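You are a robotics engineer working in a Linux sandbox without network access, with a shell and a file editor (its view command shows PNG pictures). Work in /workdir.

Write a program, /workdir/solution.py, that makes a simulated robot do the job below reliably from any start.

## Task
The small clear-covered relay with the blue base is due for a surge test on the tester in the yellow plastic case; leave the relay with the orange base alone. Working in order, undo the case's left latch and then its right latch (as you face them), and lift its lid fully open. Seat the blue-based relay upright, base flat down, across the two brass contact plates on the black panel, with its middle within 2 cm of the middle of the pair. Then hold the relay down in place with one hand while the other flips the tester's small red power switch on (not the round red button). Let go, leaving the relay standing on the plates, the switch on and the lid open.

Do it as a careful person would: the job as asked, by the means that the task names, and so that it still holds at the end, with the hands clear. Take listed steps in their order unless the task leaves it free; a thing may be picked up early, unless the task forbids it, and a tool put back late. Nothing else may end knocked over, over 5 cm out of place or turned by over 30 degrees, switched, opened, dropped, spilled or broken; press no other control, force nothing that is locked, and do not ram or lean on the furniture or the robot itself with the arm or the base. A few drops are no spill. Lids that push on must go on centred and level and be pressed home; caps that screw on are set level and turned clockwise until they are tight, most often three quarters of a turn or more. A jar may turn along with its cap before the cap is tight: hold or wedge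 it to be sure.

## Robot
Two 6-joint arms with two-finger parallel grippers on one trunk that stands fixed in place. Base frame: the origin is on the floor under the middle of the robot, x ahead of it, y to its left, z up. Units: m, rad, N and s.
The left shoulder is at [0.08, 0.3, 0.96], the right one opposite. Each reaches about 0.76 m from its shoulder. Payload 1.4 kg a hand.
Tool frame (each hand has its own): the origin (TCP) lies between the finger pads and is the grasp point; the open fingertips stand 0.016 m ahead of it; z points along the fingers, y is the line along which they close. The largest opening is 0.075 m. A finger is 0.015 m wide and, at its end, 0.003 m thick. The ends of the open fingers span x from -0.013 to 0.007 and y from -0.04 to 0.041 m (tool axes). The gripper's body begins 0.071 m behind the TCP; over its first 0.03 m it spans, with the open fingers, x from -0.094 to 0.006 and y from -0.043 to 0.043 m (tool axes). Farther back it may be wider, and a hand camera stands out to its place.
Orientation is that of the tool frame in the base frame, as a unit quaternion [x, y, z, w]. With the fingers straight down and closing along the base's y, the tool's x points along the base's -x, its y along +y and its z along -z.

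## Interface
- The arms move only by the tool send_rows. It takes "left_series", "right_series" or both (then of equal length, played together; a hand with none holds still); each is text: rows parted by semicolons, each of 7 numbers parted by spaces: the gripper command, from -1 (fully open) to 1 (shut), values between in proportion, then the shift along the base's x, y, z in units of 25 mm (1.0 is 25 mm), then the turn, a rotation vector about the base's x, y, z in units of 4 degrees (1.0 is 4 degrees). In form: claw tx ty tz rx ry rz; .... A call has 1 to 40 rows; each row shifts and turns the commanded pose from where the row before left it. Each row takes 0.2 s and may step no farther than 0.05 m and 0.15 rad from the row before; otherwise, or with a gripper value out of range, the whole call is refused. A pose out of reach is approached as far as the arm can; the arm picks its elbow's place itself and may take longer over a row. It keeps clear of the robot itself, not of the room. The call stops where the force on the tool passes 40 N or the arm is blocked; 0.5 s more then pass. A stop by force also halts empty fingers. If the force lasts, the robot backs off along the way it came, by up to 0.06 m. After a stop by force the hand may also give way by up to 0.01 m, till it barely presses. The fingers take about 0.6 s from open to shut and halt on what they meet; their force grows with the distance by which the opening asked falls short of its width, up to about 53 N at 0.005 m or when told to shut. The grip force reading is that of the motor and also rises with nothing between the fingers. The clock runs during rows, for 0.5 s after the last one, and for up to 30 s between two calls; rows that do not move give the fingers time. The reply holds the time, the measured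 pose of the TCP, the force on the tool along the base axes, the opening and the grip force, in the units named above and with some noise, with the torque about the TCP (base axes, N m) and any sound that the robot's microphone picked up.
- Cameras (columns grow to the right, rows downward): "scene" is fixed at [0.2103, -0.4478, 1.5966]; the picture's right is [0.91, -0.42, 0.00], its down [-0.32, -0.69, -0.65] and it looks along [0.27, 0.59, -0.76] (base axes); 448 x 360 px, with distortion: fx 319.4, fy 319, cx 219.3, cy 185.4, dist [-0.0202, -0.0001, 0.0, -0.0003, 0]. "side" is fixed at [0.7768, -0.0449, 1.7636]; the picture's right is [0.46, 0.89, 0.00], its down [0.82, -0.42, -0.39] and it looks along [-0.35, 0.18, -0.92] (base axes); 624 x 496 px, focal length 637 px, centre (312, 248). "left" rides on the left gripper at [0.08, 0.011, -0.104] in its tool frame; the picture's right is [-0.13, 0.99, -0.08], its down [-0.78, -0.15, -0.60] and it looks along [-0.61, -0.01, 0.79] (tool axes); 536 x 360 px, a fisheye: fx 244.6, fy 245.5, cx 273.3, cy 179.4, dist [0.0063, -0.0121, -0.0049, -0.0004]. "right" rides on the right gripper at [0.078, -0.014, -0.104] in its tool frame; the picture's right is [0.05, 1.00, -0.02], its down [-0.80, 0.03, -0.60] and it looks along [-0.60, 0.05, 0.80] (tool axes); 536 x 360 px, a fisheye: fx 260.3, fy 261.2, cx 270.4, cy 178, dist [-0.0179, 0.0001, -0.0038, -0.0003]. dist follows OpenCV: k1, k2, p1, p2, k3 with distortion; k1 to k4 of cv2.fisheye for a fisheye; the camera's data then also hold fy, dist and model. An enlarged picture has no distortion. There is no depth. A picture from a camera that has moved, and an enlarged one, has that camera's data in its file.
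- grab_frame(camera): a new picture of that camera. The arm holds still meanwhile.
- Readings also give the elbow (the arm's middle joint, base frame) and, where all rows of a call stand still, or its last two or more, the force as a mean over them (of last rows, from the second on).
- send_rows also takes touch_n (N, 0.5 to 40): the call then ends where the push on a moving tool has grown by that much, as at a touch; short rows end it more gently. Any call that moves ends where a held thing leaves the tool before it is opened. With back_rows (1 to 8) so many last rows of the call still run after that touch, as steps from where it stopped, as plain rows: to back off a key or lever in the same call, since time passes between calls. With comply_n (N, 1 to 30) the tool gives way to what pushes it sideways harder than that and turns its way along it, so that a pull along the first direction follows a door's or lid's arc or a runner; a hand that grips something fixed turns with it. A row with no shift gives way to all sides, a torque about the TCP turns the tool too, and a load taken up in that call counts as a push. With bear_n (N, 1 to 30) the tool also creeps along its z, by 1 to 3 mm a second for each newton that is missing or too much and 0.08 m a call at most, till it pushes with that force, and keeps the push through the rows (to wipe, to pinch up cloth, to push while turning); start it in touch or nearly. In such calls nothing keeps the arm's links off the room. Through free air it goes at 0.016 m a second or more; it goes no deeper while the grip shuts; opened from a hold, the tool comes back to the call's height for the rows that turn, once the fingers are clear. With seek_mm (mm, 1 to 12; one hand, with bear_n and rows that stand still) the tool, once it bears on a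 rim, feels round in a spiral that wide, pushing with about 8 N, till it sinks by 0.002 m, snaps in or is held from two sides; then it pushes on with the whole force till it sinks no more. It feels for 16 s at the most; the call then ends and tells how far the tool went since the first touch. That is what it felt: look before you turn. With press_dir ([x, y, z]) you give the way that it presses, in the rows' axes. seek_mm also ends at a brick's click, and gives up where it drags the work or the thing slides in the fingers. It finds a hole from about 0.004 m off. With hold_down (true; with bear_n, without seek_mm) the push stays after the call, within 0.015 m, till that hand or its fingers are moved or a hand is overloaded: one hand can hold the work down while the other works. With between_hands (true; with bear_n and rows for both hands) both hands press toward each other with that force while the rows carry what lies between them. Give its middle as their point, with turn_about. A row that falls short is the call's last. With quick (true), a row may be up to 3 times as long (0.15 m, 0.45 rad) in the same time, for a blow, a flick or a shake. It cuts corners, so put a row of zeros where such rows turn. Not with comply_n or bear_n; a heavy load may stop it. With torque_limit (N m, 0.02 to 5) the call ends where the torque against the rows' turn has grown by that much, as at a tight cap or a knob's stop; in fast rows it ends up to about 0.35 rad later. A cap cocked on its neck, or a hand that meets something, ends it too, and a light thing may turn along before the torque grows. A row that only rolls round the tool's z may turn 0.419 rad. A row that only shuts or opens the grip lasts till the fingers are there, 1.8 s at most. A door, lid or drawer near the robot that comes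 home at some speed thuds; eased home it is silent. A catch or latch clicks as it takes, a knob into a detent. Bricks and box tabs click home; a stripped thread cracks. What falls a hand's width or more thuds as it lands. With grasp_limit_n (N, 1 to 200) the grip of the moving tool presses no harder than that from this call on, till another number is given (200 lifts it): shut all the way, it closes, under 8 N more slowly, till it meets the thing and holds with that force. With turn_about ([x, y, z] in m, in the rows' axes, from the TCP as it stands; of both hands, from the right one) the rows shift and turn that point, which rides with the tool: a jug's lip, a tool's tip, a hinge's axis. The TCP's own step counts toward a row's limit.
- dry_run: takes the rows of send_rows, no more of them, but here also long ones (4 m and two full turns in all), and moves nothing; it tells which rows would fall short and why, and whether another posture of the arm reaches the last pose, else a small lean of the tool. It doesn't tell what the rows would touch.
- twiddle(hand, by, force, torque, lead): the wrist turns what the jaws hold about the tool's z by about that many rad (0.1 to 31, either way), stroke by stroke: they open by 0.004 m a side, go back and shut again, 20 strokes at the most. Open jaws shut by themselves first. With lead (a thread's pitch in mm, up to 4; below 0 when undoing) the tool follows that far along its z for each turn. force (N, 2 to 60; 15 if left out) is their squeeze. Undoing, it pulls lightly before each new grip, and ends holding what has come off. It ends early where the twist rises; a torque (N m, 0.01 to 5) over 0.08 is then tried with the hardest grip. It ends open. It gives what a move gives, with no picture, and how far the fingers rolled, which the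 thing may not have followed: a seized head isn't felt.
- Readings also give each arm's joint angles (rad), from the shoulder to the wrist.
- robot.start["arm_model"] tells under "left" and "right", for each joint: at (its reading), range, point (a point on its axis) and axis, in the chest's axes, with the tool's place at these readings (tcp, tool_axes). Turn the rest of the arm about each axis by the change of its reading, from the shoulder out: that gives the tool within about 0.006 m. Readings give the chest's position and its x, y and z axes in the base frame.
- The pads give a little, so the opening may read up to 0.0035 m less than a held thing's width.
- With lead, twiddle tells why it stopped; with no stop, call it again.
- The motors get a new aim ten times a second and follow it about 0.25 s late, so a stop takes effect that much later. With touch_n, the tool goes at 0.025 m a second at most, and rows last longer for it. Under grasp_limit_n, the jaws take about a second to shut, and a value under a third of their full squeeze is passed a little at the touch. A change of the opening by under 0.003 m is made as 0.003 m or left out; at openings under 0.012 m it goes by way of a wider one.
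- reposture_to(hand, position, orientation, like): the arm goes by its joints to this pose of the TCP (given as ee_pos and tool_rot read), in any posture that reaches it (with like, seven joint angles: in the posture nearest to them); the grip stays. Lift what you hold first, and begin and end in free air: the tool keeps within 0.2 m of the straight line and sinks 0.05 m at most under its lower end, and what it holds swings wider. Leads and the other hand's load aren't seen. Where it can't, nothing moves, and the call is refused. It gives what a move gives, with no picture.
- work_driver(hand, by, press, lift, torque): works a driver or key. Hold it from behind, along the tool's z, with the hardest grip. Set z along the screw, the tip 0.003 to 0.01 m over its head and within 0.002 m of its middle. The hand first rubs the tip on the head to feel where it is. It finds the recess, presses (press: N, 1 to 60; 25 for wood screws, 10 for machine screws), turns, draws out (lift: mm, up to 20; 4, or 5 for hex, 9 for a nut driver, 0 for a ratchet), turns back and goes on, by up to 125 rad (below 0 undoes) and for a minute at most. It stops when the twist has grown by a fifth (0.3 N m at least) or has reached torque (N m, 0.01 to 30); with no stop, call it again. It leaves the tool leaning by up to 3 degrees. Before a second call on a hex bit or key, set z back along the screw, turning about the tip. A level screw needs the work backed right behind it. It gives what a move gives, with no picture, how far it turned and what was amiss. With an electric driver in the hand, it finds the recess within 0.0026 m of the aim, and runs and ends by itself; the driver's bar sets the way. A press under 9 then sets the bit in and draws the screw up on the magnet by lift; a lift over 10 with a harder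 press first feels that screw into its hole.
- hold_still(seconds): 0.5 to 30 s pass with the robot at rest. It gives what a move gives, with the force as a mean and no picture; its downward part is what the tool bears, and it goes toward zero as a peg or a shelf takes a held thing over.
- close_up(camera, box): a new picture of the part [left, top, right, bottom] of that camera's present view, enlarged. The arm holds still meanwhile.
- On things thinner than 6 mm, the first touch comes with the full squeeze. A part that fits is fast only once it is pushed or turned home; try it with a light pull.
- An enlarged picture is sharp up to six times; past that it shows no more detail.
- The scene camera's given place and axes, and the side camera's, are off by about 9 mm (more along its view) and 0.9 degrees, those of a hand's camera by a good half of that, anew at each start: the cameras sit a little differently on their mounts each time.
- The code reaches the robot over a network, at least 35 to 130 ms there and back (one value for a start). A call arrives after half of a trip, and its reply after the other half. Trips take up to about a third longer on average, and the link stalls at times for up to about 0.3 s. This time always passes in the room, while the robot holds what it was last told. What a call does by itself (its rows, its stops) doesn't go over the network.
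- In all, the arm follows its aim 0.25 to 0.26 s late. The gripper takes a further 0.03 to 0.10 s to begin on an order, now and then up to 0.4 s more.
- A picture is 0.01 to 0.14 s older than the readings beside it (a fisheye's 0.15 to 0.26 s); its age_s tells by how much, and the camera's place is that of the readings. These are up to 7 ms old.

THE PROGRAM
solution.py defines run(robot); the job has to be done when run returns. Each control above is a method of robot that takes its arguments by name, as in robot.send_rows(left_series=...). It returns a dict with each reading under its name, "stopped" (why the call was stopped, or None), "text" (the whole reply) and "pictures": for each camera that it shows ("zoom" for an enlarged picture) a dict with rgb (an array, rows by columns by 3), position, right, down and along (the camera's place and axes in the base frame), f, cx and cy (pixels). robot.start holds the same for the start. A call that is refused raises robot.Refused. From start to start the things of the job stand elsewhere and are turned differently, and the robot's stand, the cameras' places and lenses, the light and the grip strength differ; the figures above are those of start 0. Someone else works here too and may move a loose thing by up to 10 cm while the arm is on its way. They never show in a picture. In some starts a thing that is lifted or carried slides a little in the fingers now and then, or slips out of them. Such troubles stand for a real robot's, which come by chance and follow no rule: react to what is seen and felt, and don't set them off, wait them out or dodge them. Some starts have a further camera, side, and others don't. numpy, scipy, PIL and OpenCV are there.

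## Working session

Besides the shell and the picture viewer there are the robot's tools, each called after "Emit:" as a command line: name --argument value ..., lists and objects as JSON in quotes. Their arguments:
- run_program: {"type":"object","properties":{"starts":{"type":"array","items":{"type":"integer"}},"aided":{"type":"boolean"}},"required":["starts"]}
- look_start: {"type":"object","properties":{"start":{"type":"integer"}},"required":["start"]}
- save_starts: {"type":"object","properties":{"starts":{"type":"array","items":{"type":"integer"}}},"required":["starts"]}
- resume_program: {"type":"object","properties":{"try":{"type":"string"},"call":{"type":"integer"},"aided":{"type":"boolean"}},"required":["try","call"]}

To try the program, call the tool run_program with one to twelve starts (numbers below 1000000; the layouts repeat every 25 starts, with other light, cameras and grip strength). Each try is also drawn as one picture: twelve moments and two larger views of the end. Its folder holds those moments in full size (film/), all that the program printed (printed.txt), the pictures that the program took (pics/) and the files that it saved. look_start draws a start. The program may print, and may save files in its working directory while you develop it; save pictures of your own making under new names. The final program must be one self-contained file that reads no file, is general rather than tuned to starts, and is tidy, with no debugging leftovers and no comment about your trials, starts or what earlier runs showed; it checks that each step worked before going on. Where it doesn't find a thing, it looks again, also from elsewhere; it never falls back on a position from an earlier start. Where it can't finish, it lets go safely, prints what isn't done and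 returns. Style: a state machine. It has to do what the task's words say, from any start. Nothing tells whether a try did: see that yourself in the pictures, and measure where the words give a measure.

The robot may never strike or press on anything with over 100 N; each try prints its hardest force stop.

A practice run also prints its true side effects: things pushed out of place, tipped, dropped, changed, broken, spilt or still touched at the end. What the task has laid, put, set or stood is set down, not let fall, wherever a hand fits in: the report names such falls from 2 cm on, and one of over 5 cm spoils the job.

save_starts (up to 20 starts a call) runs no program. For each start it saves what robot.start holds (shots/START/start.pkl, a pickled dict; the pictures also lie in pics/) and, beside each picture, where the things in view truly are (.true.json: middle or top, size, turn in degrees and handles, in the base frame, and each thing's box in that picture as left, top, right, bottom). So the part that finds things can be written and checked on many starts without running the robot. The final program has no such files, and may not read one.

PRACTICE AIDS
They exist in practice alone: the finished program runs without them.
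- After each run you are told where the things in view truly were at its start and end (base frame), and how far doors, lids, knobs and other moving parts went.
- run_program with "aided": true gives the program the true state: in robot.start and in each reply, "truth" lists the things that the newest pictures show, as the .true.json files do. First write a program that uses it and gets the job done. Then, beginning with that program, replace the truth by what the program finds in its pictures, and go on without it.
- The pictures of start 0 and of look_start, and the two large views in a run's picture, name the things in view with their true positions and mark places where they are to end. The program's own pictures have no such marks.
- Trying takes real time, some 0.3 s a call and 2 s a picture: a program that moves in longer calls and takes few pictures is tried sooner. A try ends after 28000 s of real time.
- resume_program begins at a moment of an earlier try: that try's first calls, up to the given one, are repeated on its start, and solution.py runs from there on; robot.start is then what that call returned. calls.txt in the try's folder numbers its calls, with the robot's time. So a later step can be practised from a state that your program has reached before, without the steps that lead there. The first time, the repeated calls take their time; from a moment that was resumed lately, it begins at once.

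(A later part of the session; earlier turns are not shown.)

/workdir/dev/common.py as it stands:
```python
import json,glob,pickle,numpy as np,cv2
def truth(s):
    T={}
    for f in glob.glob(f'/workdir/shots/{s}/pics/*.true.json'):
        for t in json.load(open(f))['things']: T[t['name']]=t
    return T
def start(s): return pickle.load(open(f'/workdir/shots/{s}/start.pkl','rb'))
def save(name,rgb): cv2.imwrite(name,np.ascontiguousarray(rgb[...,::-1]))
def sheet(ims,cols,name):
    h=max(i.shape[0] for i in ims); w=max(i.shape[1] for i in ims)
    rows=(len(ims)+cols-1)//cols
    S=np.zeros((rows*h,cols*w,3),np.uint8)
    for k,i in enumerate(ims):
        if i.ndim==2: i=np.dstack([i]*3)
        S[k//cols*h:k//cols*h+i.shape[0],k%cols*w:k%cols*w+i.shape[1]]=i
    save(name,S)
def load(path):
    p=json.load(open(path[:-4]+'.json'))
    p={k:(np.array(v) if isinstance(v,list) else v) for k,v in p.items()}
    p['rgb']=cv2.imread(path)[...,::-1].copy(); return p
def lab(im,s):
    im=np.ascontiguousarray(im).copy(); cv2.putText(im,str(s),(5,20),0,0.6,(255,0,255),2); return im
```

```bash
cd /workdir; cat src/d_scene.py
```

```text
# ------------------------------------------------------------------------------------------------------- scene

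TESTER_SUPPORT, RELAY_SUPPORT, FINGER_SUPPORT = 0.5, 0.38, 0.25
# How far each joint has to stay, and likes to stay, from its low and its high end. A straight elbow is hard to steer.
LEAST_SLACK = np.array([0.05, 0.05, 0.5, 0.05, 0.05, 0.03] + [0.05, 0.05, 0.2, 0.05, 0.05, 0.03])
EASY_SLACK = np.array([0.2, 0.2, 0.95, 0.3, 0.3, 0.15] + [0.2, 0.2, 0.6, 0.3, 0.3, 0.15])
FORECOURT = mm(80, -250, 20)


def relay_box(pose):
    return Box(pose, -RELAY_HALF / MM, RELAY_HALF / MM)


class Scene:
    """The arms and cameras, what they have seen of the things on the table, and safe ways among those things.

    The tester's pose is the reference: every camera is lined up with it before its picture is used.
    """

    def __init__(self, robot):
        self.rig = Rig(robot)
        self.left, self.right = self.arms = [Arm(self.rig, side) for side in ("left", "right")]
        self.cameras = [Camera(self.rig, name) for name in ("side", "scene") if name in robot.start["pictures"]]
        self.lookouts = []
        self.tester, self.relay, self.orange = None, None, None
        self.lid = 0.0
        self.random, self.variety = np.random.default_rng(0), 0.0

    def other(self, arm):
        return self.right if arm is self.left else self.left

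    def nearer_arm(self, point):
        return min(self.arms, key=lambda arm: arm.distance(point))

    def nearest(self, point):
        """How far a point is from the nearer shoulder."""
        return self.nearer_arm(point).distance(point)

    def back(self):
        """The heading from the tester's front to its back."""
        return bearing(self.tester.R[:, 1])

    def obstacles(self, arm, ignored=()):
        """What an arm has to keep off, by name. The table to the right of the job's things counts as taken."""
        other, tester = self.other(arm), self.tester
        centres, radii = other.spheres(other.posture(), other.opening)
        things = {"arm": Balls(centres, radii + 0.055),
                  "trunk": Box(Pose(self.rig.readings["chest position"]), (-130, -500, -200), (130, 500, -70)),
                  "shoulder": Box(Pose(arm.foot), (-70, -70, -70), (70, 70, 60))}
        if tester:
            relays = {name: pose for name, pose in (("relay", self.relay), ("orange", self.orange)) if pose}
            right_end = max([tester.local(pose.p)[0] / MM + 60 for pose in relays.values()] + [205])
            things.update({name: relay_box(pose) for name, pose in relays.items()},
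                          table=Box(tester, (-2000, -2000, -200), (2000, 2000, 0)),
                          body=Box(tester, (-155, -122, 0), (155, 115, 100)),
                          handle=Box(tester, (-58, -155, 50), (58, -110, 70)),
                          hasps=Box(tester, (-113, -135, 15), (113, -110, 70)),
                          lid=Box(tester @ lid_swing(self.lid), (-155, -117, 100), (155, 115, 147)),
                          switch=Box(tester, (-108, -46, 84), (-92, -24, 107)),
                          beside=Box(tester, (220, -150, 0), (800, 400, 280)),
                          beyond=Box(tester, (right_end, -360, 0), (800, -150, 280)))
        return {name: thing for name, thing in things.items() if name not in ignored}

    def strain(self, arm, p, R, opening, touched=(), ignored=()):
        """What it costs an arm to take each of many poses: more near its limits or a thing, and infinite beyond."""
        q, things = arm.joints(p, R), self.obstacles(arm, ignored)
        slack = np.hstack([q - JOINT_LOW, JOINT_HIGH - q])
        able = (slack > LEAST_SLACK / (1 + self.variety)).all(-1)
        cost = np.where(able, 3 * np.maximum(EASY_SLACK - slack, 0).sum(-1), np.inf)
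        if able.any():
            touched = [things.pop(name) for name in touched if name in things]
            room = arm.clearance(q[able], things.values(), opening, touched)
            cost[able] += np.where(room.min(-1) > 0.003, 40 * np.maximum(0.025 - room, 0).sum(-1), np.inf)
        return cost + self.variety * self.random.random(len(cost))

    def travel(self, arm, goal, opening=None, **options):
        things = list(self.obstacles(arm).values())
        if self.tester:
            things.append(Box(self.tester, (-2000, -2000, -200), (2000, 2000, 2 * RELAY_HALF[2] / MM)))
        arm.travel(goal, things, opening, **options)

    def park(self, arm):
        """Draw an arm back over its shoulder, out of the way of the other arm and of the cameras."""
        heading = bearing(self.tester.p - arm.foot) if self.tester else arm.posture()[0]
        heading = np.clip(heading, *((-0.5, 1.5) if arm is self.left else (-1.5, 0.5)))
        home = Pose(arm.foot + turn(Z, heading) @ [0.25, 0, 0.13], tool_axes(heading, 25 * DEG))
        if not self.tester and arm.pose().p[2] < arm.foot[2]:
            arm.nudge(0.1 * Z - 0.02 * turn(Z, heading) @ X, step=0.025)
        if norm(home.p - arm.pose().p) > 0.06:
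            self.travel(arm, home)

    def turn_camera_on(self, arm, point, distance, opening=FULL_OPENING):
        """Bring a hand's camera to where it looks past the fingertips at a point, from about that distance."""
        swerve, tilt, farther = grid(range(-45, 46, 15), range(-10, 61, 10), range(15))
        R = tool_axes(bearing(point - arm.foot) + swerve, tilt)
        extra = 0.025 * farther / DEG
        p = point + R @ unit(arm.mount.p) * (distance - norm(arm.mount.p) + extra)[:, None]
        cost = self.strain(arm, p, R, opening) + abs(swerve) + abs(tilt - 10 * DEG) + 5 * extra
        if np.isinf(cost.min()):
            raise Setback(f"the {arm.side} hand has no place to look from")
        self.travel(arm, Pose(p[cost.argmin()], R[cost.argmin()]), opening)

    def masked(self, view):
        return view.hide(self.left.parts() + self.right.parts())

    def calibrate(self, arm):
        """Find how the camera sits on a hand from its fingertips, seen against the yellow tester."""
        middle = self.tester(mm(0, 0, 120))
        self.turn_camera_on(arm, middle, 0.3, np.interp(arm.distance(middle), (0.7, 1.0), (FULL_OPENING, 0.04)))
        view = arm.view()
        view.pose = arm.mount
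        pose, support = fit(view, [Shape(not_yellow, fingers(arm.gap())[:2])], Pose(), 0.008, 0.005, search=0.1, starts=3)
        if support < FINGER_SUPPORT:
            raise Setback(f"the {arm.side} fingertips don't show against the tester")
        arm.mount = pose.inverse() @ arm.mount

    def register(self, arm):
        """Find where a hand really is from its picture of the tester. Gives that picture."""
        view = self.masked(arm.view())
        pose, support = fit(view, tester_model(self.lid), self.tester, 0.02, 0.05, arm.pose().p, search=0.1, starts=6)
        motion = self.tester @ pose.inverse()
        if support < TESTER_SUPPORT or norm(motion(arm.pose().p) - arm.pose().p) > 0.06:
            raise Setback(f"the {arm.side} hand doesn't see the tester where it was")
        arm.correct(motion)
        view.pose = motion @ view.pose
        return view

    def find_tester(self):
        """Find the shut tester with the fixed cameras or, failing that, by looking round with the hands."""
        findings = [(camera, *find_tester(self.masked(camera.view()))) for camera in self.cameras]
        findings = [(camera, pose) for camera, pose, support in findings if support > TESTER_SUPPORT]
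        self.tester = findings[0][1] if findings else self.look_round()
        self.lookouts = [camera for camera, _ in findings]
        for camera, pose in findings:
            camera.whole.pose = self.tester @ pose.inverse() @ camera.whole.pose

    def look_round(self):
        for heading in (0, 0.6, -0.6, 1.2, -1.2):
            arm = self.left if heading >= 0 else self.right
            self.travel(arm, Pose(arm.foot + turn(Z, heading) @ [0.33, 0, 0.17], tool_axes(heading, 20 * DEG)))
            pose, support = find_tester(self.masked(arm.view()))
            if support > 0.6 * TESTER_SUPPORT:
                return pose
        raise Setback("the tester isn't in sight")

    def track_tester(self):
        """Look whether the tester still stands where it stood, and follow it if it doesn't."""
        for eye in self.lookouts + self.arms:
            if eye in self.arms:
                self.turn_camera_on(eye, self.tester(mm(0, 0, 100)), 0.42)
            view = self.masked(eye.view())
            for spread, starts in ((0.01, 1), (0.07, 25)):
                pose, support = fit(view, tester_model(self.lid), self.tester, spread * (X + Y), 3 * spread * Z,
                                    search=0.05, starts=starts)
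                if support > TESTER_SUPPORT + 0.1 * (starts == 1):
                    if norm(pose(HANDLE) - self.tester(HANDLE)) + norm(pose(HINGE) - self.tester(HINGE)) > 0.008:
                        self.move_tester(pose)
                    return
        raise Setback("the tester isn't in sight")

    def on_panel(self, pose):
        return pose is not None and self.tester.local(pose.p)[2] > PANEL_HEIGHT

    def move_tester(self, pose):
        if self.on_panel(self.relay):
            self.relay = pose @ self.tester.inverse() @ self.relay
        self.tester = pose

    def measure_lid(self, arm):
        """See how far the lid stands open, with a hand's camera and, once that hand is parked, with the fixed ones."""
        self.turn_camera_on(arm, self.tester(mm(0, 50, 190)), 0.42, 0)
        views = [self.masked(arm.view())]
        self.park(arm)
        views += [self.masked(camera.view()) for camera in self.lookouts]
        models = [Shape(yellow, BODY)], [Shape(yellow, BODY, WELL)] + tester_model(LID_OPEN)[1:]
        doubts = [(0.02, 0.05, views[0].pose.p)] + [(0.02 * (X + Y), 0.05 * Z)] * len(self.lookouts)
        bodies = [best_of(fit(view, model, self.tester, *doubt, search=0.08, starts=4) for model in models)[0]
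                  for view, doubt in zip(views, doubts)]
        angle = lid_angle(list(zip(views, bodies)))
        self.lid = LID_OPEN if angle > LID_OPEN - 4.5 * DEG else angle

    def spot(self, view, colour, expected=None):
        """The relay with a base of that colour, on the table or on the panel, if a view shows it."""
        tester, findings = self.tester, []
        if expected:
            pose, support = fit(view, relay_model(colour), expected, 0.008, 0.15 * Z, search=0.08, starts=4)
            if support > 1.4 * RELAY_SUPPORT:
                return pose
        view = view.hide([(tester @ lid_swing(self.lid))(LID[0])])
        floors = [(view.hide([tester(BODY[0]), tester(np.vstack(HANDLE_KNOTS))]), 0,
                   lambda p: norm(p - mm(50, -120, 0)) < 0.38)]
        if self.lid and colour is blue:
            floors.append((view, PANEL_HEIGHT, lambda p: all(abs(p[:2]) < (0.14, 0.1))))
        for ways in np.split(resting_axes(), [3])[:1 + (colour is blue)]:
            findings += [find_relay(seen, colour, tester, floor, inside, ways) for seen, floor, inside in floors]
            pose, support = best_of(findings)
            if support > 1.3 * RELAY_SUPPORT:
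                break
        return pose if support > RELAY_SUPPORT else None

    def search(self, colour, thorough):
        """Look for a relay with the fixed cameras and the nearer hand; if thorough, with both hands and farther round."""
        places = [FORECOURT] + [mm(0, 0, 100)] * bool(self.lid)
        looks = [(camera, place) for camera in self.lookouts for place in places]
        places += [mm(x, y, 20) for x, y in ((-100, -250), (200, -200), (80, -350), (-220, -80))] * thorough
        hands = sorted(self.arms, key=lambda arm: arm.distance(self.tester(FORECOURT)))[:1 + thorough]
        looks += [(arm, place) for arm in hands for place in places]
        if self.variety:
            looks.sort(key=lambda look: look[0] is not hands[0])
        for eye, place in looks:
            if eye in self.arms:
                self.park(self.other(eye))
                self.turn_camera_on(eye, self.tester(place), 0.3)
            view = eye.view() if eye in self.arms else eye.view(self.tester(place), 0.24)
            found = self.spot(self.masked(view), colour)
            if found:
                return found
        return None
```

```bash
cd /workdir; sed -n 1,290p src/e_job.py
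```

```text
# --------------------------------------------------------------------------------------------------------- job

class State(enum.Enum):
    SURVEY = "finding the tester and the relays"
    LEFT_LATCH = "undoing the left latch"
    RIGHT_LATCH = "undoing the right latch"
    OPEN_LID = "opening the lid"
    SEAT_RELAY = "seating the relay on the plates"
    SWITCH_ON = "switching on while the relay is held down"
    PUT_BACK = "putting the tester back in its place"
    CHECK = "checking the result"
    MAKE_ROOM = "setting the relay aside"
    BRING_NEAR = "sliding the tester within reach"
    DONE = "done"


STEPS = list(State)[:8]
MOST_VISITS = 7

HARDEST_GRIP, RELAY_GRIP, KEEPER_GRIP, HOLD_DOWN_FORCE = 200, 25, 15, 7
RELAY_OPENING, PRISE_SPREAD = 0.056, 0.017
LIFT = 0.035 * Z
RELAY_SPHERES = np.array([(x, y, z) for x in (-10, 10) for y in (-10, 10) for z in (-19, 0, 19)]) * MM
SEAT_TOLERANCE = 0.012
# How far from its shoulder an arm still works with ease at the open lid, the plates and before the switch.
LID_REACH, SEAT_REACH, HOLD_REACH, HOLD_ACROSS_REACH, FLIP_REACH = 0.67, 0.635, 0.715, 0.5, 0.59
LEEWAY = 0.015


def cheapest(costs):
    """From an array of costs for each arm: the arm and the index of the least; None and None if all are infinite."""
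    arm = min(costs, key=lambda key: costs[key].min())
    return (arm, costs[arm].argmin()) if np.isfinite(costs[arm].min()) else (None, None)


def stand_off(p, R):
    """Where the hand waits before it closes in on a relay."""
    return p - 0.045 * R[..., 2] + 0.03 * Z, R


class Job:
    """The state machine. A state's method does one step, checks it, and gives the next state or raises Setback."""

    def __init__(self, robot):
        self.scene = Scene(robot)
        self.done = set()
        self.home = None

    def run(self):
        state, visits = State.SURVEY, collections.Counter()
        while state is not State.DONE and visits[state] < MOST_VISITS:
            self.scene.variety = 0.2 * visits[state]
            visits[state] += 1
            try:
                self.clear_hands()
                if state is not State.SURVEY:
                    self.scene.track_tester()
                state = getattr(self, state.name.lower())()
            except Setback as setback:
                print(f"Setback in {state.value}: {setback}.")
                self.let_go()
        if state is not State.DONE:
            self.give_up()

    def after(self, *finished):
        """Note steps as done. Gives the first step that isn't."""
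        self.done.update(finished)
        return next((step for step in STEPS if step not in self.done), State.DONE)

    def clear_hands(self):
        for arm in self.scene.arms:
            self.scene.park(arm)

    def let_go(self):
        """Stop pushing, release what is pinched and draw the fingers off it."""
        for arm in self.scene.arms:
            try:
                arm.relax()
                if len(arm.load) and arm.gap() > 0.02:
                    arm.feel(arm.pose().shifted(-0.2 * Z), -Z, 0.2)
                arm.load = arm.load[:0]
                if arm.gap() > arm.opening + 0.005:
                    arm.grip(min(arm.gap() + 0.02, FULL_OPENING))
                if arm.distance(arm.pose().p) > 0.3:
                    arm.nudge(0.015 * Z - 0.035 * arm.pose().R[:, 2])
            except Setback as setback:
                print(f"Setback in letting go: {setback}.")

    def give_up(self):
        try:
            self.clear_hands()
            self.put_back()
            self.clear_hands()
        except Setback:
            self.let_go()
        print("Not done: " + "; ".join(step.value for step in STEPS if step not in self.done) + ".")

    # The states.

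    def survey(self):
        scene = self.scene
        scene.find_tester()
        for arm in scene.arms:
            scene.calibrate(arm)
            if arm.distance(scene.tester.p) < 0.8:
                scene.register(arm)
            scene.park(arm)
        scene.orange, scene.relay = scene.search(orange, False), scene.search(blue, True)
        if not scene.relay:
            raise Setback("the relay with the blue base isn't in sight")
        return self.after(State.SURVEY)

    def left_latch(self):
        return self.undo_latch("left", State.LEFT_LATCH)

    def right_latch(self):
        return self.undo_latch("right", State.RIGHT_LATCH)

    def undo_latch(self, name, step):
        """Slip the shut fingertips in behind the hasp, prise it off its keeper by opening them, and sweep it down."""
        scene, tester, x = self.scene, self.scene.tester, LATCH_X[name]
        swerve, first, last, roll = grid(range(-20, 21, 10), range(20, 46, 5), range(25, 51, 5), (-90, 90))
        R = tool_axes(scene.back() + swerve, first, roll)
        way = [(tester(mm(x, y, z)) - R @ TIP, R) for y, z in ((-150, 165), (-125, 128), (-111, 126))]
        for angle in range(20, 181, 20):
            R = tool_axes(scene.back() + swerve, first + (last - first) * angle / 180, roll)
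            on_leg = on_hasp(name, angle * DEG, np.interp(angle, (20, 60), (0.05, 0.038)))
            way.append((tester(on_leg) - R @ (TIP - 0.012 * X), R))

        def plan(ignored):
            return cheapest({arm: np.max([scene.strain(arm, p, R, 0, ("body", "hasps", "lid"), ignored) for p, R in way], 0)
                             + 2 * abs(swerve) + 1.5 * abs(first - 25 * DEG) + 0.3 * abs(last - 45 * DEG) for arm in scene.arms})

        arm, choice = plan(())
        tab = [on_hasp(name, np.linspace(0, np.pi, 20), 0.054) + side * X for side in (-0.013, 0, 0.013)]
        if not arm or scene.relay and relay_box(scene.relay).distance(tester(np.vstack(tab))).min() < 0.008:
            return State.MAKE_ROOM if plan(("relay",))[0] else State.BRING_NEAR
        above, ready, against_lid, *sweep = (Pose(p[choice], R[choice]) for p, R in way)
        scene.travel(arm, above, 0)
        if hasp_hangs_open(scene.register(arm), tester, name):
            return self.after(step)
        arm.reach(ready)
        arm.nudge(against_lid.p - ready.p + 0.01 * tester.R[:, 1], step=0.004)
        for _ in range(4):
            arm.line(arm.leaning(Pose(arm.pose().p, ready.R), tester.R @ [0, 4, -12]), step=0.004)
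            if tester.local(arm.pose()(TIP))[2] < 0.118:
                break
        arm.grip(0.011, grasp_limit_n=HARDEST_GRIP)
        arm.relax()
        arm.opening = PRISE_SPREAD / np.cos(first[choice])
        arm.nudge(tester.R @ mm(0, -16, 0), step=0.005)
        arm.opening = 0
        arm.line(sweep[0])
        if tester.local(arm.pose()(TIP))[1] > -0.125:
            raise Setback("the hasp doesn't come off its keeper")
        arm.line(*sweep[1:], step=0.01)
        arm.line(arm.pose().shifted(tester.R @ mm(0, -10, 0) - 0.02 * arm.pose().R[:, 2]), above.shifted(-0.01 * tester.R[:, 1]))
        if not hasp_hangs_open(scene.register(arm), tester, name):
            raise Setback("the hasp doesn't hang open")
        return self.after(step)

    def open_lid(self):
        """Pinch a keeper on the lid's front and lead it round the hinge, till the lid's own weight takes it home."""
        scene, tester = self.scene, self.scene.tester
        if scene.lid:
            scene.measure_lid(scene.nearer_arm(tester.p))
            if scene.lid == LID_OPEN:
                return self.after(State.OPEN_LID)
        side, swerve, first, last, end = grid((-1, 1), range(-15, 16, 5), (55, 60, 65), range(50, 91, 10),
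                                              (105,) if scene.lid else (93, 96, 99, 102))
        keeper = mm(0, -126, 113) + np.outer(np.sign(side), mm(LATCH_X["right"], 0, 0))
        arc = [(tester(HINGE + np.einsum("nij,nj->ni", turn(X, -angle), keeper - HINGE)),
                tool_axes(scene.back() + swerve, first + (angle / end) ** 2 * (last - first)))
               for angle in np.linspace(scene.lid, end, 21)]
        before = arc[0][0] + tester.R @ mm(0, -55, 20), arc[0][1]
        arm, choice = cheapest({
            arm: scene.strain(arm, *before, 0.04) + 3 * abs(swerve) + abs(first - 60 * DEG) + 0.5 * last - 3 * end
            + np.max([scene.strain(arm, p, R, 0.04, ("body",), ("lid",)) for p, R in arc[::5]], 0) for arm in scene.arms})
        if not arm:
            return State.BRING_NEAR
        before, *arc = (Pose(p[choice], R[choice]) for p, R in [before] + arc)
        if scene.lid:
            scene.turn_camera_on(arm, tester(HINGE), 0.36, 0)
            scene.register(arm)
        scene.travel(arm, before, 0.04)
        if not scene.lid:
            scene.register(arm)
        arm.reach(arc[0].shifted(-0.006 * tester.R[:, 1]))
        arm.nudge(0.007 * tester.R[:, 1])
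        arm.grip(0, grasp_limit_n=KEEPER_GRIP * (1 + 2 * scene.variety))
        if not 0.009 < arm.gap() < 0.021:
            raise Setback("the fingers missed the lid's keeper")
        self.home = self.home or tester
        try:
            arm.line(*arc[1:], step=0.009)
        finally:
            arm.grip(0.04)
            arm.line(arm.pose().shifted(0.03 * Z - 0.04 * arm.pose().R[:, 2]))
            scene.measure_lid(arm)
            if not scene.lid:
                self.done -= {State.LEFT_LATCH, State.RIGHT_LATCH}
        return self.after(State.OPEN_LID) if scene.lid == LID_OPEN else self.after()

    def seat_relay(self):
        """Stand the relay on the plates. If no hand can do so at one go, first put it where that is easier."""
        self.find_relay()
        if not (self.within_reach(State.SEAT_RELAY, self.scene.tester, LEEWAY) and self.move_relay(seat=True)):
            return State.BRING_NEAR
        return self.after(State.SEAT_RELAY) if self.seated() else State.SEAT_RELAY

    def switch_on(self):
        """Press the relay down with one hand's fingertips while the other's push the lever over."""
        tester = self.scene.tester
        if not self.within_reach(State.SWITCH_ON, tester, LEEWAY):
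            return State.BRING_NEAR
        holder, flipper = self.hands_for_switching(tester, LEEWAY)
        before_lever, push = self.poise_at_switch(flipper)
        above_relay = self.hold_down(holder)
        if not above_relay:
            self.done.discard(State.SEAT_RELAY)
            return State.SEAT_RELAY
        for _ in range(3):
            self.flip(flipper, push)
            flipper.line(flipper.pose().shifted(-0.015 * push.R[:, 2]), before_lever)
            if self.look_at_lever(flipper):
                holder.relax()
                holder.line(above_relay)
                return self.after(State.SWITCH_ON)
        raise Setback("the lever doesn't go over")

    def put_back(self):
        if self.home and norm(self.home.p - self.scene.tester.p) > 0.02:
            self.slide_tester(self.home(HANDLE) - self.scene.tester(HANDLE))
            return State.PUT_BACK
        return self.after(State.PUT_BACK)

    def check(self):
        scene = self.scene
        arm = scene.nearer_arm(scene.tester(PLATES))
        scene.turn_camera_on(arm, scene.tester(PLATES), 0.26)
        scene.register(arm)
        scene.relay = scene.spot(scene.masked(arm.view(scene.tester(PLATES), 0.11)), blue)
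        scene.park(arm)
        if not self.seated(0.017):
            self.done -= {State.SEAT_RELAY, State.PUT_BACK}
            return State.SEAT_RELAY
        return self.after(State.CHECK)

    def make_room(self):
        """Stand the relay on a free spot farther from the tester."""
        self.find_relay()
        if not self.move_relay(seat=False):
            raise Setback("no hand can get at the relay")
        return self.after()

    def bring_near(self):
        """Slide the tester by as little as brings the rest of the job within reach, keeping it off the relays."""
        scene, tester = self.scene, self.scene.tester
        footprint = [scene.obstacles(scene.left)[name] for name in ("body", "handle", "hasps")]

        def clears(shift, relay):
            if not relay or scene.on_panel(relay):
                return True
            swept = relay(RELAY_SPHERES) - np.linspace(0.3 * shift, shift, 8)[:, None]
            return min(box.distance(swept).min() for box in footprint) > 0.022

        shifts = sorted((mm(x, y, 0) for x in range(-80, 21, 10) for y in range(-240, -19, 10)),
                        key=lambda shift: norm(shift * [1.5, 1, 0]))
        shifts = [shift for shift in shifts @ tester.R.T if clears(shift, scene.orange)]
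        for last in (State.SWITCH_ON, State.SEAT_RELAY):
            steps = {self.after(), *STEPS[:STEPS.index(last) + 1]} - self.done
            serving = [shift for shift in shifts if all(self.within_reach(step, tester.shifted(shift), 0) for step in steps)]
            for shift in serving:
                if clears(shift, scene.relay):
                    self.home = self.home or tester
                    self.slide_tester(shift)
                    return self.after()
        if not serving:
            raise Setback("the tester can't be brought within reach")
        return State.MAKE_ROOM

    def within_reach(self, step, tester, leeway):
        """Whether the arms would do a step with ease if the tester stood at a pose."""
        scene = self.scene
        if step is State.OPEN_LID:
            return min(scene.nearest(tester(mm(x, 140, 0))) for x in LATCH_X.values()) < LID_REACH + leeway
        if step is State.SEAT_RELAY:
            places = [PLATES] + ([scene.tester.local(scene.relay.p)] if scene.on_panel(scene.relay) else [])
```

```bash
cd /workdir; sed -n 290,540p src/e_job.py; cat dev/wrap.py; cat dev/sv.py; cat dev/fake.py
```

```text
            places = [PLATES] + ([scene.tester.local(scene.relay.p)] if scene.on_panel(scene.relay) else [])
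            return max(scene.nearest(tester(place)) for place in places) < SEAT_REACH + leeway
        return step is not State.SWITCH_ON or bool(self.hands_for_switching(tester, leeway))

    # The relay.

    def find_relay(self):
        self.scene.relay = self.scene.relay or self.scene.search(blue, True)
        self.clear_hands()
        if not self.scene.relay:
            raise Setback("the relay with the blue base isn't in sight")

    def seated(self, tolerance=SEAT_TOLERANCE):
        relay = self.scene.relay
        return relay and relay.R[2, 2] > 0.9 and norm((relay.p - self.scene.tester(PLATES))[:2]) < tolerance

    def relay_goals(self, seat):
        """Where the relay may be put, the most wanted first: lists of middles, each list with the relay's axes."""
        scene, relay = self.scene, self.scene.relay
        if seat:
            yield [scene.tester(PLATES + RELAY_HALF * Z)], np.eye(3)
        spots = [scene.tester(mm(x, -243, 0)) for x in (110, 80, 40, 0)]
        spots = [spot for spot in spots if not scene.orange or norm(spot - scene.orange.p) > 0.075]
        yield [spot + RELAY_HALF[2] * Z for spot in spots], np.eye(3)
        if relay.R[2, 2] < 0.9:
            yield [spot + RELAY_HALF[0] * Z for spot in spots], turn(X, np.pi / 2)

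    def plan_move(self, seat, poised):
        """The easiest way to take the relay and put it at a goal: an arm and its pose here and there, or None."""
        scene = self.scene
        held_R = tool_axes(*grid((0, 90, 180, 270), range(0, 181, 5), (0, 180)))
        held_p = mm(0, 0, 12) - 0.004 * held_R[..., 2]
        p, R = scene.relay(held_p), scene.relay.R @ held_R

        def strain(arm, p, R):
            return (scene.strain(arm, p, R, RELAY_OPENING, ("body",), ("relay",))
                    + scene.strain(arm, p + LIFT, R, RELAY_OPENING, ("body",), ("relay",)) / 2
                    + scene.strain(arm, *stand_off(p, R), RELAY_OPENING, (), ("relay",)) / 2)

        takes = {}
        for arm in scene.arms:
            end_on = abs(unit(scene.relay.local(stand_off(p, R)[0] + R @ arm.mount.p))[:, 2]) > 0.9
            change = np.minimum(norm(rotation_vector(R @ arm.pose().R.T), axis=1) / 0.2, 1) if arm is poised else 2
            takes[arm] = strain(arm, p, R) + 0.7 * end_on + 0.5 * change
        for middles, axes in self.relay_goals(seat):
            goal_R = np.tile(turn(Z, scene.back() + np.arange(0, 360, 10) * DEG) @ axes, (len(middles), 1, 1))
            goal_p, plans = np.repeat(middles, 36, 0), []
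            for arm, costs in takes.items():
                for i in np.flatnonzero(np.isfinite(costs)):
                    there_p, there_R = goal_p + goal_R @ held_p[i], goal_R @ held_R[i]
                    base_away = goal_R[:, :, 2] @ unit((arm.foot - goal_p[0]) * [1, 1, 0])
                    cost = costs[i] + strain(arm, there_p, there_R) + 2 * base_away + np.linspace(0, 0.3, len(goal_p))
                    j = cost.argmin()
                    plans.append(((arm, Pose(p[i], R[i]), Pose(there_p[j], there_R[j])), -cost[j]))
            plan, merit = best_of(plans)
            if np.isfinite(merit):
                return plan
        return None

    def move_relay(self, seat):
        """Take the relay, set it down at a goal and look at it there. False if no arm can do that."""
        scene, arm = self.scene, None
        for _ in range(5):
            plan = self.plan_move(seat, arm)
            if not plan:
                return False
            poised, (arm, take, put) = arm, plan
            waiting = Pose(*stand_off(take.p, take.R))
            if arm is poised and norm((waiting @ arm.mount).p - (arm.pose() @ arm.mount).p) + norm(waiting.p - arm.pose().p) < 0.06:
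                break
            scene.park(scene.other(arm))
            scene.travel(arm, waiting, RELAY_OPENING)
            self.look_at_relay(arm)
        else:
            raise Setback("the relay doesn't stay where it is seen")
        held = take.inverse() @ scene.relay
        arm.reach(take.shifted(0.5 * (waiting.p - take.p)), tolerance=0.004)
        self.look_at_relay(arm)
        miss = scene.relay.p - take(held.p)
        if norm(miss) > 0.01:
            raise Setback("the relay has moved")
        arm.nudge(take.p + miss - arm.pose().p)
        arm.settle(take.shifted(miss))
        scene.relay = None
        arm.grip(0, grasp_limit_n=RELAY_GRIP)
        if not 0.027 < arm.gap() < 0.039:
            raise Setback("the fingers missed the relay")
        arm.load = np.c_[held(RELAY_SPHERES), [0.012] * len(RELAY_SPHERES)]
        arm.nudge(LIFT)
        scene.travel(arm, put.shifted(LIFT), speed=0.6)
        if scene.on_panel(put):
            scene.register(arm)
        arm.settle(put.shifted(LIFT), tolerance=0.004)
        if arm.gap() < 0.02:
            raise Setback("the relay slipped from the fingers")
        if not arm.feel(put, -Z, 0.02):
            raise Setback("nothing takes the relay's weight")
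        arm.load = arm.load[:0]
        arm.grip(RELAY_OPENING)
        arm.nudge(stand_off(put.p, put.R)[0] - put.p)
        scene.relay = put @ held
        self.look_at_relay(arm)
        return True

    def look_at_relay(self, arm):
        """Find the relay anew from close by. It is forgotten if it isn't there."""
        scene, expected = self.scene, self.scene.relay
        scene.relay = None
        if scene.on_panel(expected):
            scene.register(arm)
        for radius in (0.07, 0.25):
            view = scene.masked(arm.view(expected.p, radius))
            found = scene.spot(view, blue, expected)
            if found:
                break
        else:
            raise Setback("the relay isn't where it was")
        found, _ = best_of(fit(view, relay_model(blue), found, 0.015, (lean, lean, 0.1), search=search)
                           for lean, search in ((0, 0), (0.03, 0), (0.03, 0.03)))
        floor = PLATES[2] if scene.on_panel(found) else 0
        level = Rotation.align_vectors(Z, found.R @ np.round(found.R[2]))[0].as_matrix() @ found.R
        scene.relay = Pose([*found.p[:2], scene.tester.p[2] + floor + abs(level[2]) @ RELAY_HALF], level)
        arm.correct(scene.relay @ found.inverse())

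    # The switch.

    def hands_for_switching(self, tester, leeway):
        """The arms that hold the relay and flip the switch with the tester at a pose; None if they don't reach."""
        scene = self.scene
        for holder, reach in ((scene.right, HOLD_REACH), (scene.left, HOLD_ACROSS_REACH)):
            if (holder.distance(tester(PLATES)) < reach + leeway
                    and scene.other(holder).distance(tester(SWITCH_PIVOT - 0.14 * Y)) < FLIP_REACH + leeway):
                return holder, scene.other(holder)
        return None

    def poise_at_switch(self, arm):
        """Bring the shut fingers to where the lever shows just below them. Gives that pose, and the one to push from."""
        scene, tester = self.scene, self.scene.tester
        swerve, tilt = grid(range(-25, 26, 5), range(35, 76, 5))
        R = tool_axes(scene.back() + swerve, tilt)
        way = [tester(mm(-100, y, 100)) - R @ TIP for y in (-47, -30)]
        cost = sum(scene.strain(arm, p, R, 0, ("body", "switch")) for p in way) + 1.5 * abs(swerve) + 0.7 * abs(tilt - 50 * DEG)
        if np.isinf(cost.min()):
            raise Setback("the hand can't get at the switch")
        push = Pose(way[0][cost.argmin()], R[cost.argmin()])
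        swerve, tilt, farther = grid(range(-25, 26, 5), range(25, 51, 5), range(8))
        R = tool_axes(scene.back() + swerve, tilt)
        sight_line = turn(Y, 16 * DEG) @ unit(-arm.mount.p)
        p = tester(SWITCH_PIVOT) - (R @ sight_line) * (0.2 + 0.02 * farther / DEG)[:, None] - R @ arm.mount.p
        cost = scene.strain(arm, p, R, 0) + 2 * norm(rotation_vector(R @ push.R.T), axis=1) + 8 * norm(p - push.p, axis=1)
        if np.isinf(cost.min()):
            raise Setback("the hand has no place to look at the switch from")
        before = Pose(p[cost.argmin()], R[cost.argmin()])
        scene.travel(arm, before, 0)
        self.look_at_lever(arm)
        return before, push

    def look_at_lever(self, arm):
        """Line a hand up with the lever. True if that is on, by its look or else by the click that it gave."""
        scene = self.scene
        scene.register(arm)
        on, pose = find_lever(scene.masked(arm.view(scene.tester(SWITCH_PIVOT), 0.05)), scene.tester)
        arm.correct(scene.tester @ pose.inverse())
        return scene.rig.clicked() if on is None else on

    def hold_down(self, arm):
        """Press on the relay's top. Gives the pose that the hand came from, or None if the relay isn't seated."""
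        scene = self.scene
        swerve, tilt, roll = grid(range(-30, 31, 10), range(0, 81, 5), (-90, -45, 0, 45, 90))
        R = tool_axes(bearing(scene.relay.p - arm.foot) + swerve, tilt, roll)
        from_top = abs(R[:, 2, :2]) @ mm(5, 2)[:, None] * Z - R @ TIP
        aloof = 0.025 * Z - 0.03 * unit((scene.relay.p - arm.foot) * [1, 1, 0])
        cost = sum(scene.strain(arm, scene.relay(RELAY_HALF * Z) + from_top + off, R, 0, ("relay",)) for off in (0, aloof))
        cost += abs(swerve) + abs(tilt - 20 * DEG) + 0.3 * abs(roll)
        if np.isinf(cost.min()):
            raise Setback("the hand can't get over the relay")
        on_top = Pose(from_top[cost.argmin()], R[cost.argmin()])
        above = on_top.shifted(scene.relay(RELAY_HALF * Z) + aloof)
        scene.travel(arm, above, 0)
        self.look_at_relay(arm)
        if not self.seated(0.015):
            return None
        on_top = on_top.shifted(scene.relay(RELAY_HALF * Z))
        arm.reach(on_top.shifted(0.025 * Z), tolerance=0.004)
        if not arm.feel(on_top, -Z, 0.008):
            raise Setback("the fingertips missed the relay's top")
        arm.line(arm.leaning(arm.corrected(arm.aim), -HOLD_DOWN_FORCE * Z), step=0.005)
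        if norm(arm.pose()(TIP) - on_top(TIP)) > 0.014:
            raise Setback("the fingertips slid on the relay's top")
        return above

    def flip(self, arm, push):
        """Feel for the lever, then push harder and harder till it clicks or gives."""
        back, rig = self.scene.tester.R[:, 1], self.scene.rig
        rig.sounds.clear()
        arm.reach(push.shifted(-0.014 * back))
        arm.feel(push, back, 0.005)
        touching = arm.corrected(arm.aim)
        for force in range(2, 23, 2):
            if rig.clicked() or (arm.pose().p - push.p) @ back > 0.014:
                break
            arm.line(arm.leaning(touching, force * back))
        arm.relax()

    # The tester.

    def slide_tester(self, shift):
        """Pinch the carrying handle and draw it along the table by a shift; slowly if the relay rides on the plates."""
        scene, tester = self.scene, self.scene.tester
        swerve, tilt, roll = grid(range(-10, 11, 5), range(25, 71, 5), (-90, 90))
        R = tool_axes(scene.back() + swerve, tilt, roll)
        moving = ("handle", "hasps", "body", "lid", "switch") + ("relay",) * int(scene.on_panel(scene.relay))
        way = [tester(HANDLE) - away * R[..., 2] for away in (0.075, 0.004)]
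        arm, choice = cheapest({
            arm: sum(scene.strain(arm, p, R, 0.034, ("handle", "hasps", "body")) for p in way) + 2 * abs(swerve) + abs(tilt - 40 * DEG)
            + scene.strain(arm, way[1] + shift, R, 0.034, (), moving)
            for arm in scene.arms})
        if not arm:
            raise Setback("no hand can get at the tester's handle")
        above, take = (Pose(p[choice], R[choice]) for p in way)
        scene.travel(arm, above, 0.034)
        scene.register(arm)
        arm.reach(take.shifted(-0.025 * take.R[:, 2]))
        arm.nudge(0.025 * take.R[:, 2])
        arm.grip(0, grasp_limit_n=HARDEST_GRIP)
        if not 0.011 < arm.gap() < 0.022:
            raise Setback("the fingers missed the handle")
        start, force = arm.pose(), 6 * unit(shift)
        for _ in range(40):
            miss = (start.p + shift - arm.pose().p) * [1, 1, 0]
            if norm(miss) < 0.006 or norm(force) > 30 or arm.gap() < 0.011:
                break
            on_way = Pose([*(arm.pose().p + unit(miss) * min(norm(miss), 0.02))[:2], start.p[2]], start.R)
            arm.line(arm.leaning(on_way, force - 3 * Z), step=0.0015 if scene.on_panel(scene.relay) else 0.006)
            force += 100 * (on_way.p - arm.pose().p) * [1, 1, 0]
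        arm.relax()
        moved = (arm.pose().p - start.p) * [1, 1, 0]
        arm.grip(0.034)
        arm.nudge(above.p - take.p)
        scene.move_tester(tester.shifted(moved))


def run(robot):
    Job(robot).run()


# ---- development wrapper (not part of the final program)
import pickle, time, traceback, sys
_LOG = open('log.txt', 'w'); _T = {}; _J = []; _V = []; _P = []
np.set_printoptions(suppress=True, linewidth=200, precision=1)
def _log(*a): print(f'[{_J[0].scene.rig.robot._n if _J else 0}]', *a, file=_LOG, flush=True)
def _true_case():
    try:
        a, b = (np.array(_T[f'surge counter tester {k} latch']['pivot']) for k in ('left', 'right')); hp = np.array(_T['surge counter tester lid']['pivot'])
        y = hp - (a + b) / 2; y[2] = 0; x = unit(unit(b - a) + np.cross(unit(y), Z)); y = np.cross(Z, x)
        return Pose(hp - 0.113 * y - 0.1 * Z, np.c_[x, y, Z])
    except KeyError: return None
def _truth():
    C = _true_case(); s = ''
    if C:
        s = f'TRUE case {C.p*1000} {bearing(C.R[:,0])/DEG:.1f}'
        for k, t in _T.items():
            if 'volt' in k: s += f" {k[:3]} {C.local(np.array(t['centre']))*1000} yaw {(t['yaw']-bearing(C.R[:,0])/DEG)%90:.0f} tilt {t['tilt']}"
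            elif 'now' in t and 'black' not in k: s += f" {k.replace('surge counter tester ','')[:5]}={t['now']}"
    return s
def _loc(pose, tip=False):
    T = _J[0].scene.tester or Pose(); P = T.inverse() @ pose; z = P.R[:, 2]
    return f"{(P(TIP) if tip else P.p)*1000} h{bearing(z)/DEG-90:.0f} t{np.arccos(np.clip(-z[2],-1,1))/DEG:.0f} y{bearing(P.R[:,0])/DEG:.0f}"
def _wrap(owner, name, after):
    old = getattr(owner, name) if owner else globals()[name]
    def new(*a, **k):
        r = old(*a, **k); after(r, *a, **k); return r
    setattr(owner, name, new) if owner else globals().__setitem__(name, new)
def _call(r, rig, control, **kw):
    for t in r.get('truth', []) or []: _T[t['name']] = t
    C = _true_case()
    if C and '24 volt relay' in _T:
        now = np.r_[C.p, C.local(np.array(_T['24 volt relay']['centre']))]
        if _P and (norm((now - _P[0])[3:]) > 0.004 and not any(len(a.load) for a in _J[0].scene.arms) and norm(np.array(_T['24 volt relay']['centre']) - _P[1]) > 0.002): _log('   MOVED relay', now[3:] * 1000, 'tilt', _T['24 volt relay']['tilt']); _P.clear()
        if not _P or any(len(a.load) for a in _J[0].scene.arms): _P[:] = [now, np.array(_T['24 volt relay']['centre'])]
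    if control == 'send_rows':
        side = 'left' if 'left_series' in kw else 'right'; arm = getattr(_J[0].scene, side)
        who = [f.name for f in traceback.extract_stack() if f.name not in ('new', '_call', 'send', 'line', 'run')][-2:]
        T = _J[0].scene.tester or Pose()
        _log('  ', side[0], '/'.join(who), kw[side + '_series'].count(';') + 1, 'tip', _loc(arm.pose(), True), 'F', np.array(r[side + '_force']) @ T.R, f'gap {arm.gap()*1000:.1f}', r.get('heard') or '', r['stopped'] or '')
_wrap(Rig, 'call', _call)
_Q = []
def _rows(r, rig, control, **kw):
    if control == 'send_rows':
        side = 'left' if 'left_series' in kw else 'right'; arm = getattr(_J[0].scene, side)
        _Q.append(dict(n=rig.robot._n, side=side, rows=kw[side + '_series'], who=[f.name for f in traceback.extract_stack()][-8:], aim=(arm.aim.p, arm.aim.R), foot=arm.foot, load=len(arm.load),
                       **{k: r[side + '_' + k] for k in ('ee_pos', 'tool_rot', 'force', 'wrist_torque', 'joint angles')}, stopped=r['stopped'], t=r['t']))
_wrap(Rig, 'call', _rows)
def _view(v, cam, *a): v.n, v.name = cam.rig.robot._n, cam.name; _V.append(v); v.fits = []; v.masks = [[]]; v.truth = dict(_T); v.tester = _J[0].scene.tester; v.lid = _J[0].scene.lid
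_wrap(Camera, 'view', _view)
_wrap(Scene, 'masked', lambda r, s, v: v.masks.append(r.hidden))
def _fit(r, view, model, guess, *a, **k):
    who = [f.name for f in traceback.extract_stack(limit=8) if f.name not in ('new', '_fit', '<genexpr>', '<listcomp>', 'best_of')][-1]
    if who not in ('find_relay', 'find_tester', 'support', 'measure_lid'):
        _log('   fit', who, view.name, f'{r[1]:.2f}', 'moved', (r[0].p - guess.p) * 1000, rotation_vector(r[0].R @ guess.R.T) / DEG)
        view.fits.append((who, (view.pose.p, view.pose.R), (r[0].p, r[0].R), r[1]))
_wrap(None, 'fit', _fit)
_wrap(None, 'find_tester', lambda r, v: _log('   find_tester', v.name, f'{r[1]:.2f}', r[0] and (r[0].p * 1000, round(bearing(r[0].R[:, 0]) / DEG, 1))))
def _fr(r, v, c, T, floor, *a):
    if r[0]: _log('   find_relay', v.name, c.__name__, f'{r[1]:.2f}', _loc(r[0])); v.fits.append((c.__name__, (v.pose.p, v.pose.R), (r[0].p, r[0].R), r[1]))
_wrap(None, 'find_relay', _fr)
_wrap(None, 'lid_angle', lambda r, *a: _log('   lid', round(r / DEG), _truth()))
_wrap(None, 'hasp_hangs_open', lambda r, *a: _log('   hasp', int(r), _truth()))
_wrap(Job, 'look_at_relay', lambda r, j, arm: _log('   relay', _loc(j.scene.relay), _truth()))
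_wrap(Arm, 'correct', lambda r, arm, m: _log('   corr', arm.side[0], (arm.pose().p - m.local(arm.pose().p)) * 1000, 'offset', arm.offset * 1000, 'skew', rotation_vector(arm.skew) / DEG))
for _s in State:
    if _s is not State.DONE: _wrap(Job, _s.name.lower(), lambda r, j, s=_s: _log('==', s.name, '->', r.name, f'cpu {time.process_time():.0f} t {j.scene.rig.readings["t"]:.0f}', _truth()))
_STOP = ''
def _stop(r, j, *a): assert not (_STOP and State[_STOP] in j.done), 'enough'
_wrap(Job, 'clear_hands', _stop)
_let_go = Job.let_go
def _lg(j): _log('!! SETBACK', sys.exc_info()[1], _truth()); _J.append(1); assert len(_J) <= _MAXSET + 1, 'enough'; _let_go(j)
Job.let_go = _lg
_MAXSET = 99
def run(robot):
    job = Job(robot); _J.append(job)
    try: job.run()
    except AssertionError: print('aborted')
    finally:
        print('calls', robot._n, 'cpu', round(time.process_time()))
        pickle.dump(_Q, open('rows.pkl', 'wb'))
        pickle.dump([dict(n=v.n, name=v.name, pose=(v.pose.p, v.pose.R), fits=v.fits, truth=v.truth, lid=v.lid, tester=v.tester and (v.tester.p, v.tester.R), hidden=[c.normals for c in v.masks[-1]]) for v in _V], open('views.pkl', 'wb'))
# usage: sv.py run cols scale n1 n2 ... : views of a run with the fits drawn
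import sys
from vis import *
def rundir(r): return sorted(glob.glob(f'/workdir/runs/*{r}*'))[-1] if not r.isdigit() else sorted(glob.glob(f'/workdir/runs/*_start{r}'))[-1]
def views(d):
    out={}
    files=sorted((f for f in glob.glob(d+'/pics/*.png') if not f.split('/')[-1].startswith('000')),key=lambda f:int(f.split('/')[-1].split('_')[0]))
    for e,f in zip(pickle.load(open(d+'/views.pkl','rb')),files): e['file']=f; out[e['n']]=e
    return out
def getview(e):
    v=View(load(e['file'])); v.pose=Pose(*e['pose']); v.hidden=[]
    for N in e['hidden']: c=Cone.__new__(Cone); c.normals=N; v.hidden.append(c)
    return v
def true_case(T):
    a,b=(np.array(T[f'surge counter tester {k} latch']['pivot']) for k in('left','right')); hp=np.array(T['surge counter tester lid']['pivot'])
    y=hp-(a+b)/2; y[2]=0; x=unit(unit(b-a)+np.cross(unit(y),Z)); y=np.cross(Z,x)
    return Pose(hp-0.113*y-0.1*Z,np.c_[x,y,Z])
def show(e,sc):
    v=getview(e); sc=sc*536/v.size[0]*(0.67 if 'zoom' in e['file'] else 1)
    if not e['fits']: return draw(v,[],Pose(),sc)
    who,vp,P,q=e['fits'][-1]; v.pose=Pose(*vp)
    m=relay_model(blue) if who in('blue','orange','look_at_relay') else [Shape(red,[lever(1)])] if 'genexpr' in who else [Shape(red,fingers(.075)[:2])] if who=='calibrate' else tester_model(e['lid'])
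    return draw(v,m,Pose(*P),sc)
if __name__=='__main__':
    ims=[]
    for a in sys.argv[4:]:
        r,n=a.split(':') if ':' in a else (sys.argv[1],a)
        ims.append(lab(show(views(rundir(r))[int(n)],float(sys.argv[3])),a))
    sheet(ims,int(sys.argv[2]),'/workdir/dev/v/s.png')
import sys,time,traceback
from common import *
from lay import layout
import prog
from prog import *
class Fake:
    class Refused(Exception): pass
    def __init__(s,n): s.start=start(n); s.r=dict(s.start); s.n=0
    def send_rows(s,left_series=None,right_series=None,**k):
        h='left' if left_series else 'right'; s.n+=1
        p=np.array(s.r[h+'_ee_pos']); R=Rotation.from_quat(s.r[h+'_tool_rot'])
        for row in (left_series or right_series).split(';'):
            v=np.array(row.split(),float); assert norm(v[1:4])<=2 and norm(v[4:])*4*DEG<=.15
            p=p+v[1:4]*.025; R=Rotation.from_rotvec(v[4:]*4*DEG)*R
        st=[f.name for f in traceback.extract_stack()]; gap=(1-v[0])/2*.075
        if gap<1e-4 and 'grip' in st: s.held=0.0144 if 'open_lid' in st else 0.016 if 'slide_tester' in st else 0.033
        if gap>1e-4: s.held=0
        s.r.update({h+'_ee_pos':p,h+'_tool_rot':R.as_quat(),h+'_opening':max(gap,s.held),'stopped':None}); return s.r
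def go(n,relay=None):
    T,O,C=layout(n); C=Pose(O,C); j=Job(Fake(n)); sc=j.scene; out=[]; lo=[9]
    rel=lambda k:Pose(T[k]['centre'],turn(Z,T[k]['yaw']*DEG)) if k in T else Pose(C(mm(140,-280,29)))
    def ft(): sc.tester=C
    sc.find_tester=ft; sc.track_tester=lambda:None; sc.register=lambda a:None; sc.masked=lambda v:v
    sc.calibrate=lambda a:sc.turn_camera_on(a,C(mm(0,0,120)),0.3)
    sc.search=lambda c,t:rel('110 volt relay') if c is orange else (C@relay if relay else rel('24 volt relay')); sc.spot=lambda v,c:sc.relay
    j.look_at_relay=lambda a:None; cnt=[0]
    def ha(*a): cnt[0]+=1; return 3
    prog.hasp_hangs_open=ha; j.look_at_lever=lambda a:True; sc.measure_lid=lambda a:setattr(sc,'lid',LID_OPEN)
    for a in sc.arms:
        a.view=lambda *x:None; a.feel=lambda g,d,e,a=a:a.line(g) or True; a.leaning=lambda p,f:p
    for a in sc.arms:
        def send(poses,a=a,old=a.send,**k):
            lo[-1]=min([lo[-1]]+[a.posture(p)[2] for p in poses if not {'turn_camera_on','park'}&{f.name for f in traceback.extract_stack()}]); old(poses,**k)
        a.send=send
    tr=sc.travel
    def travel(arm,goal,*a,**k):
        who=sys._getframe(1).f_code.co_name; z=goal.R[:,2]@C.R
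        if who not in('park','turn_camera_on'): out.append(f"{who[:4]}:{arm.side[0].upper()}{bearing(z)/DEG-90:.0f}/{np.arccos(-z[2].clip(-1,1))/DEG:.0f}"); lo.append(9)
        tr(arm,goal,*a,**k)
    sc.travel=travel; sl=j.slide_tester
    def slide(s): out.append(str((s@C.R*1000)[:2].round().astype(int))); lo.append(9); sl(s)
    j.slide_tester=slide
    t=time.time(); j.run(); print(n,' '.join(o+(f'(e{l:.2f})' if l<1 else '') for o,l in zip(out,lo[1:])),f'{time.time()-t:.0f}s',sc.rig.robot.n,flush=True)
if __name__=='__main__':
    for n in map(int,sys.argv[1:]) if sys.argv[1:] else range(25): go(n)
```

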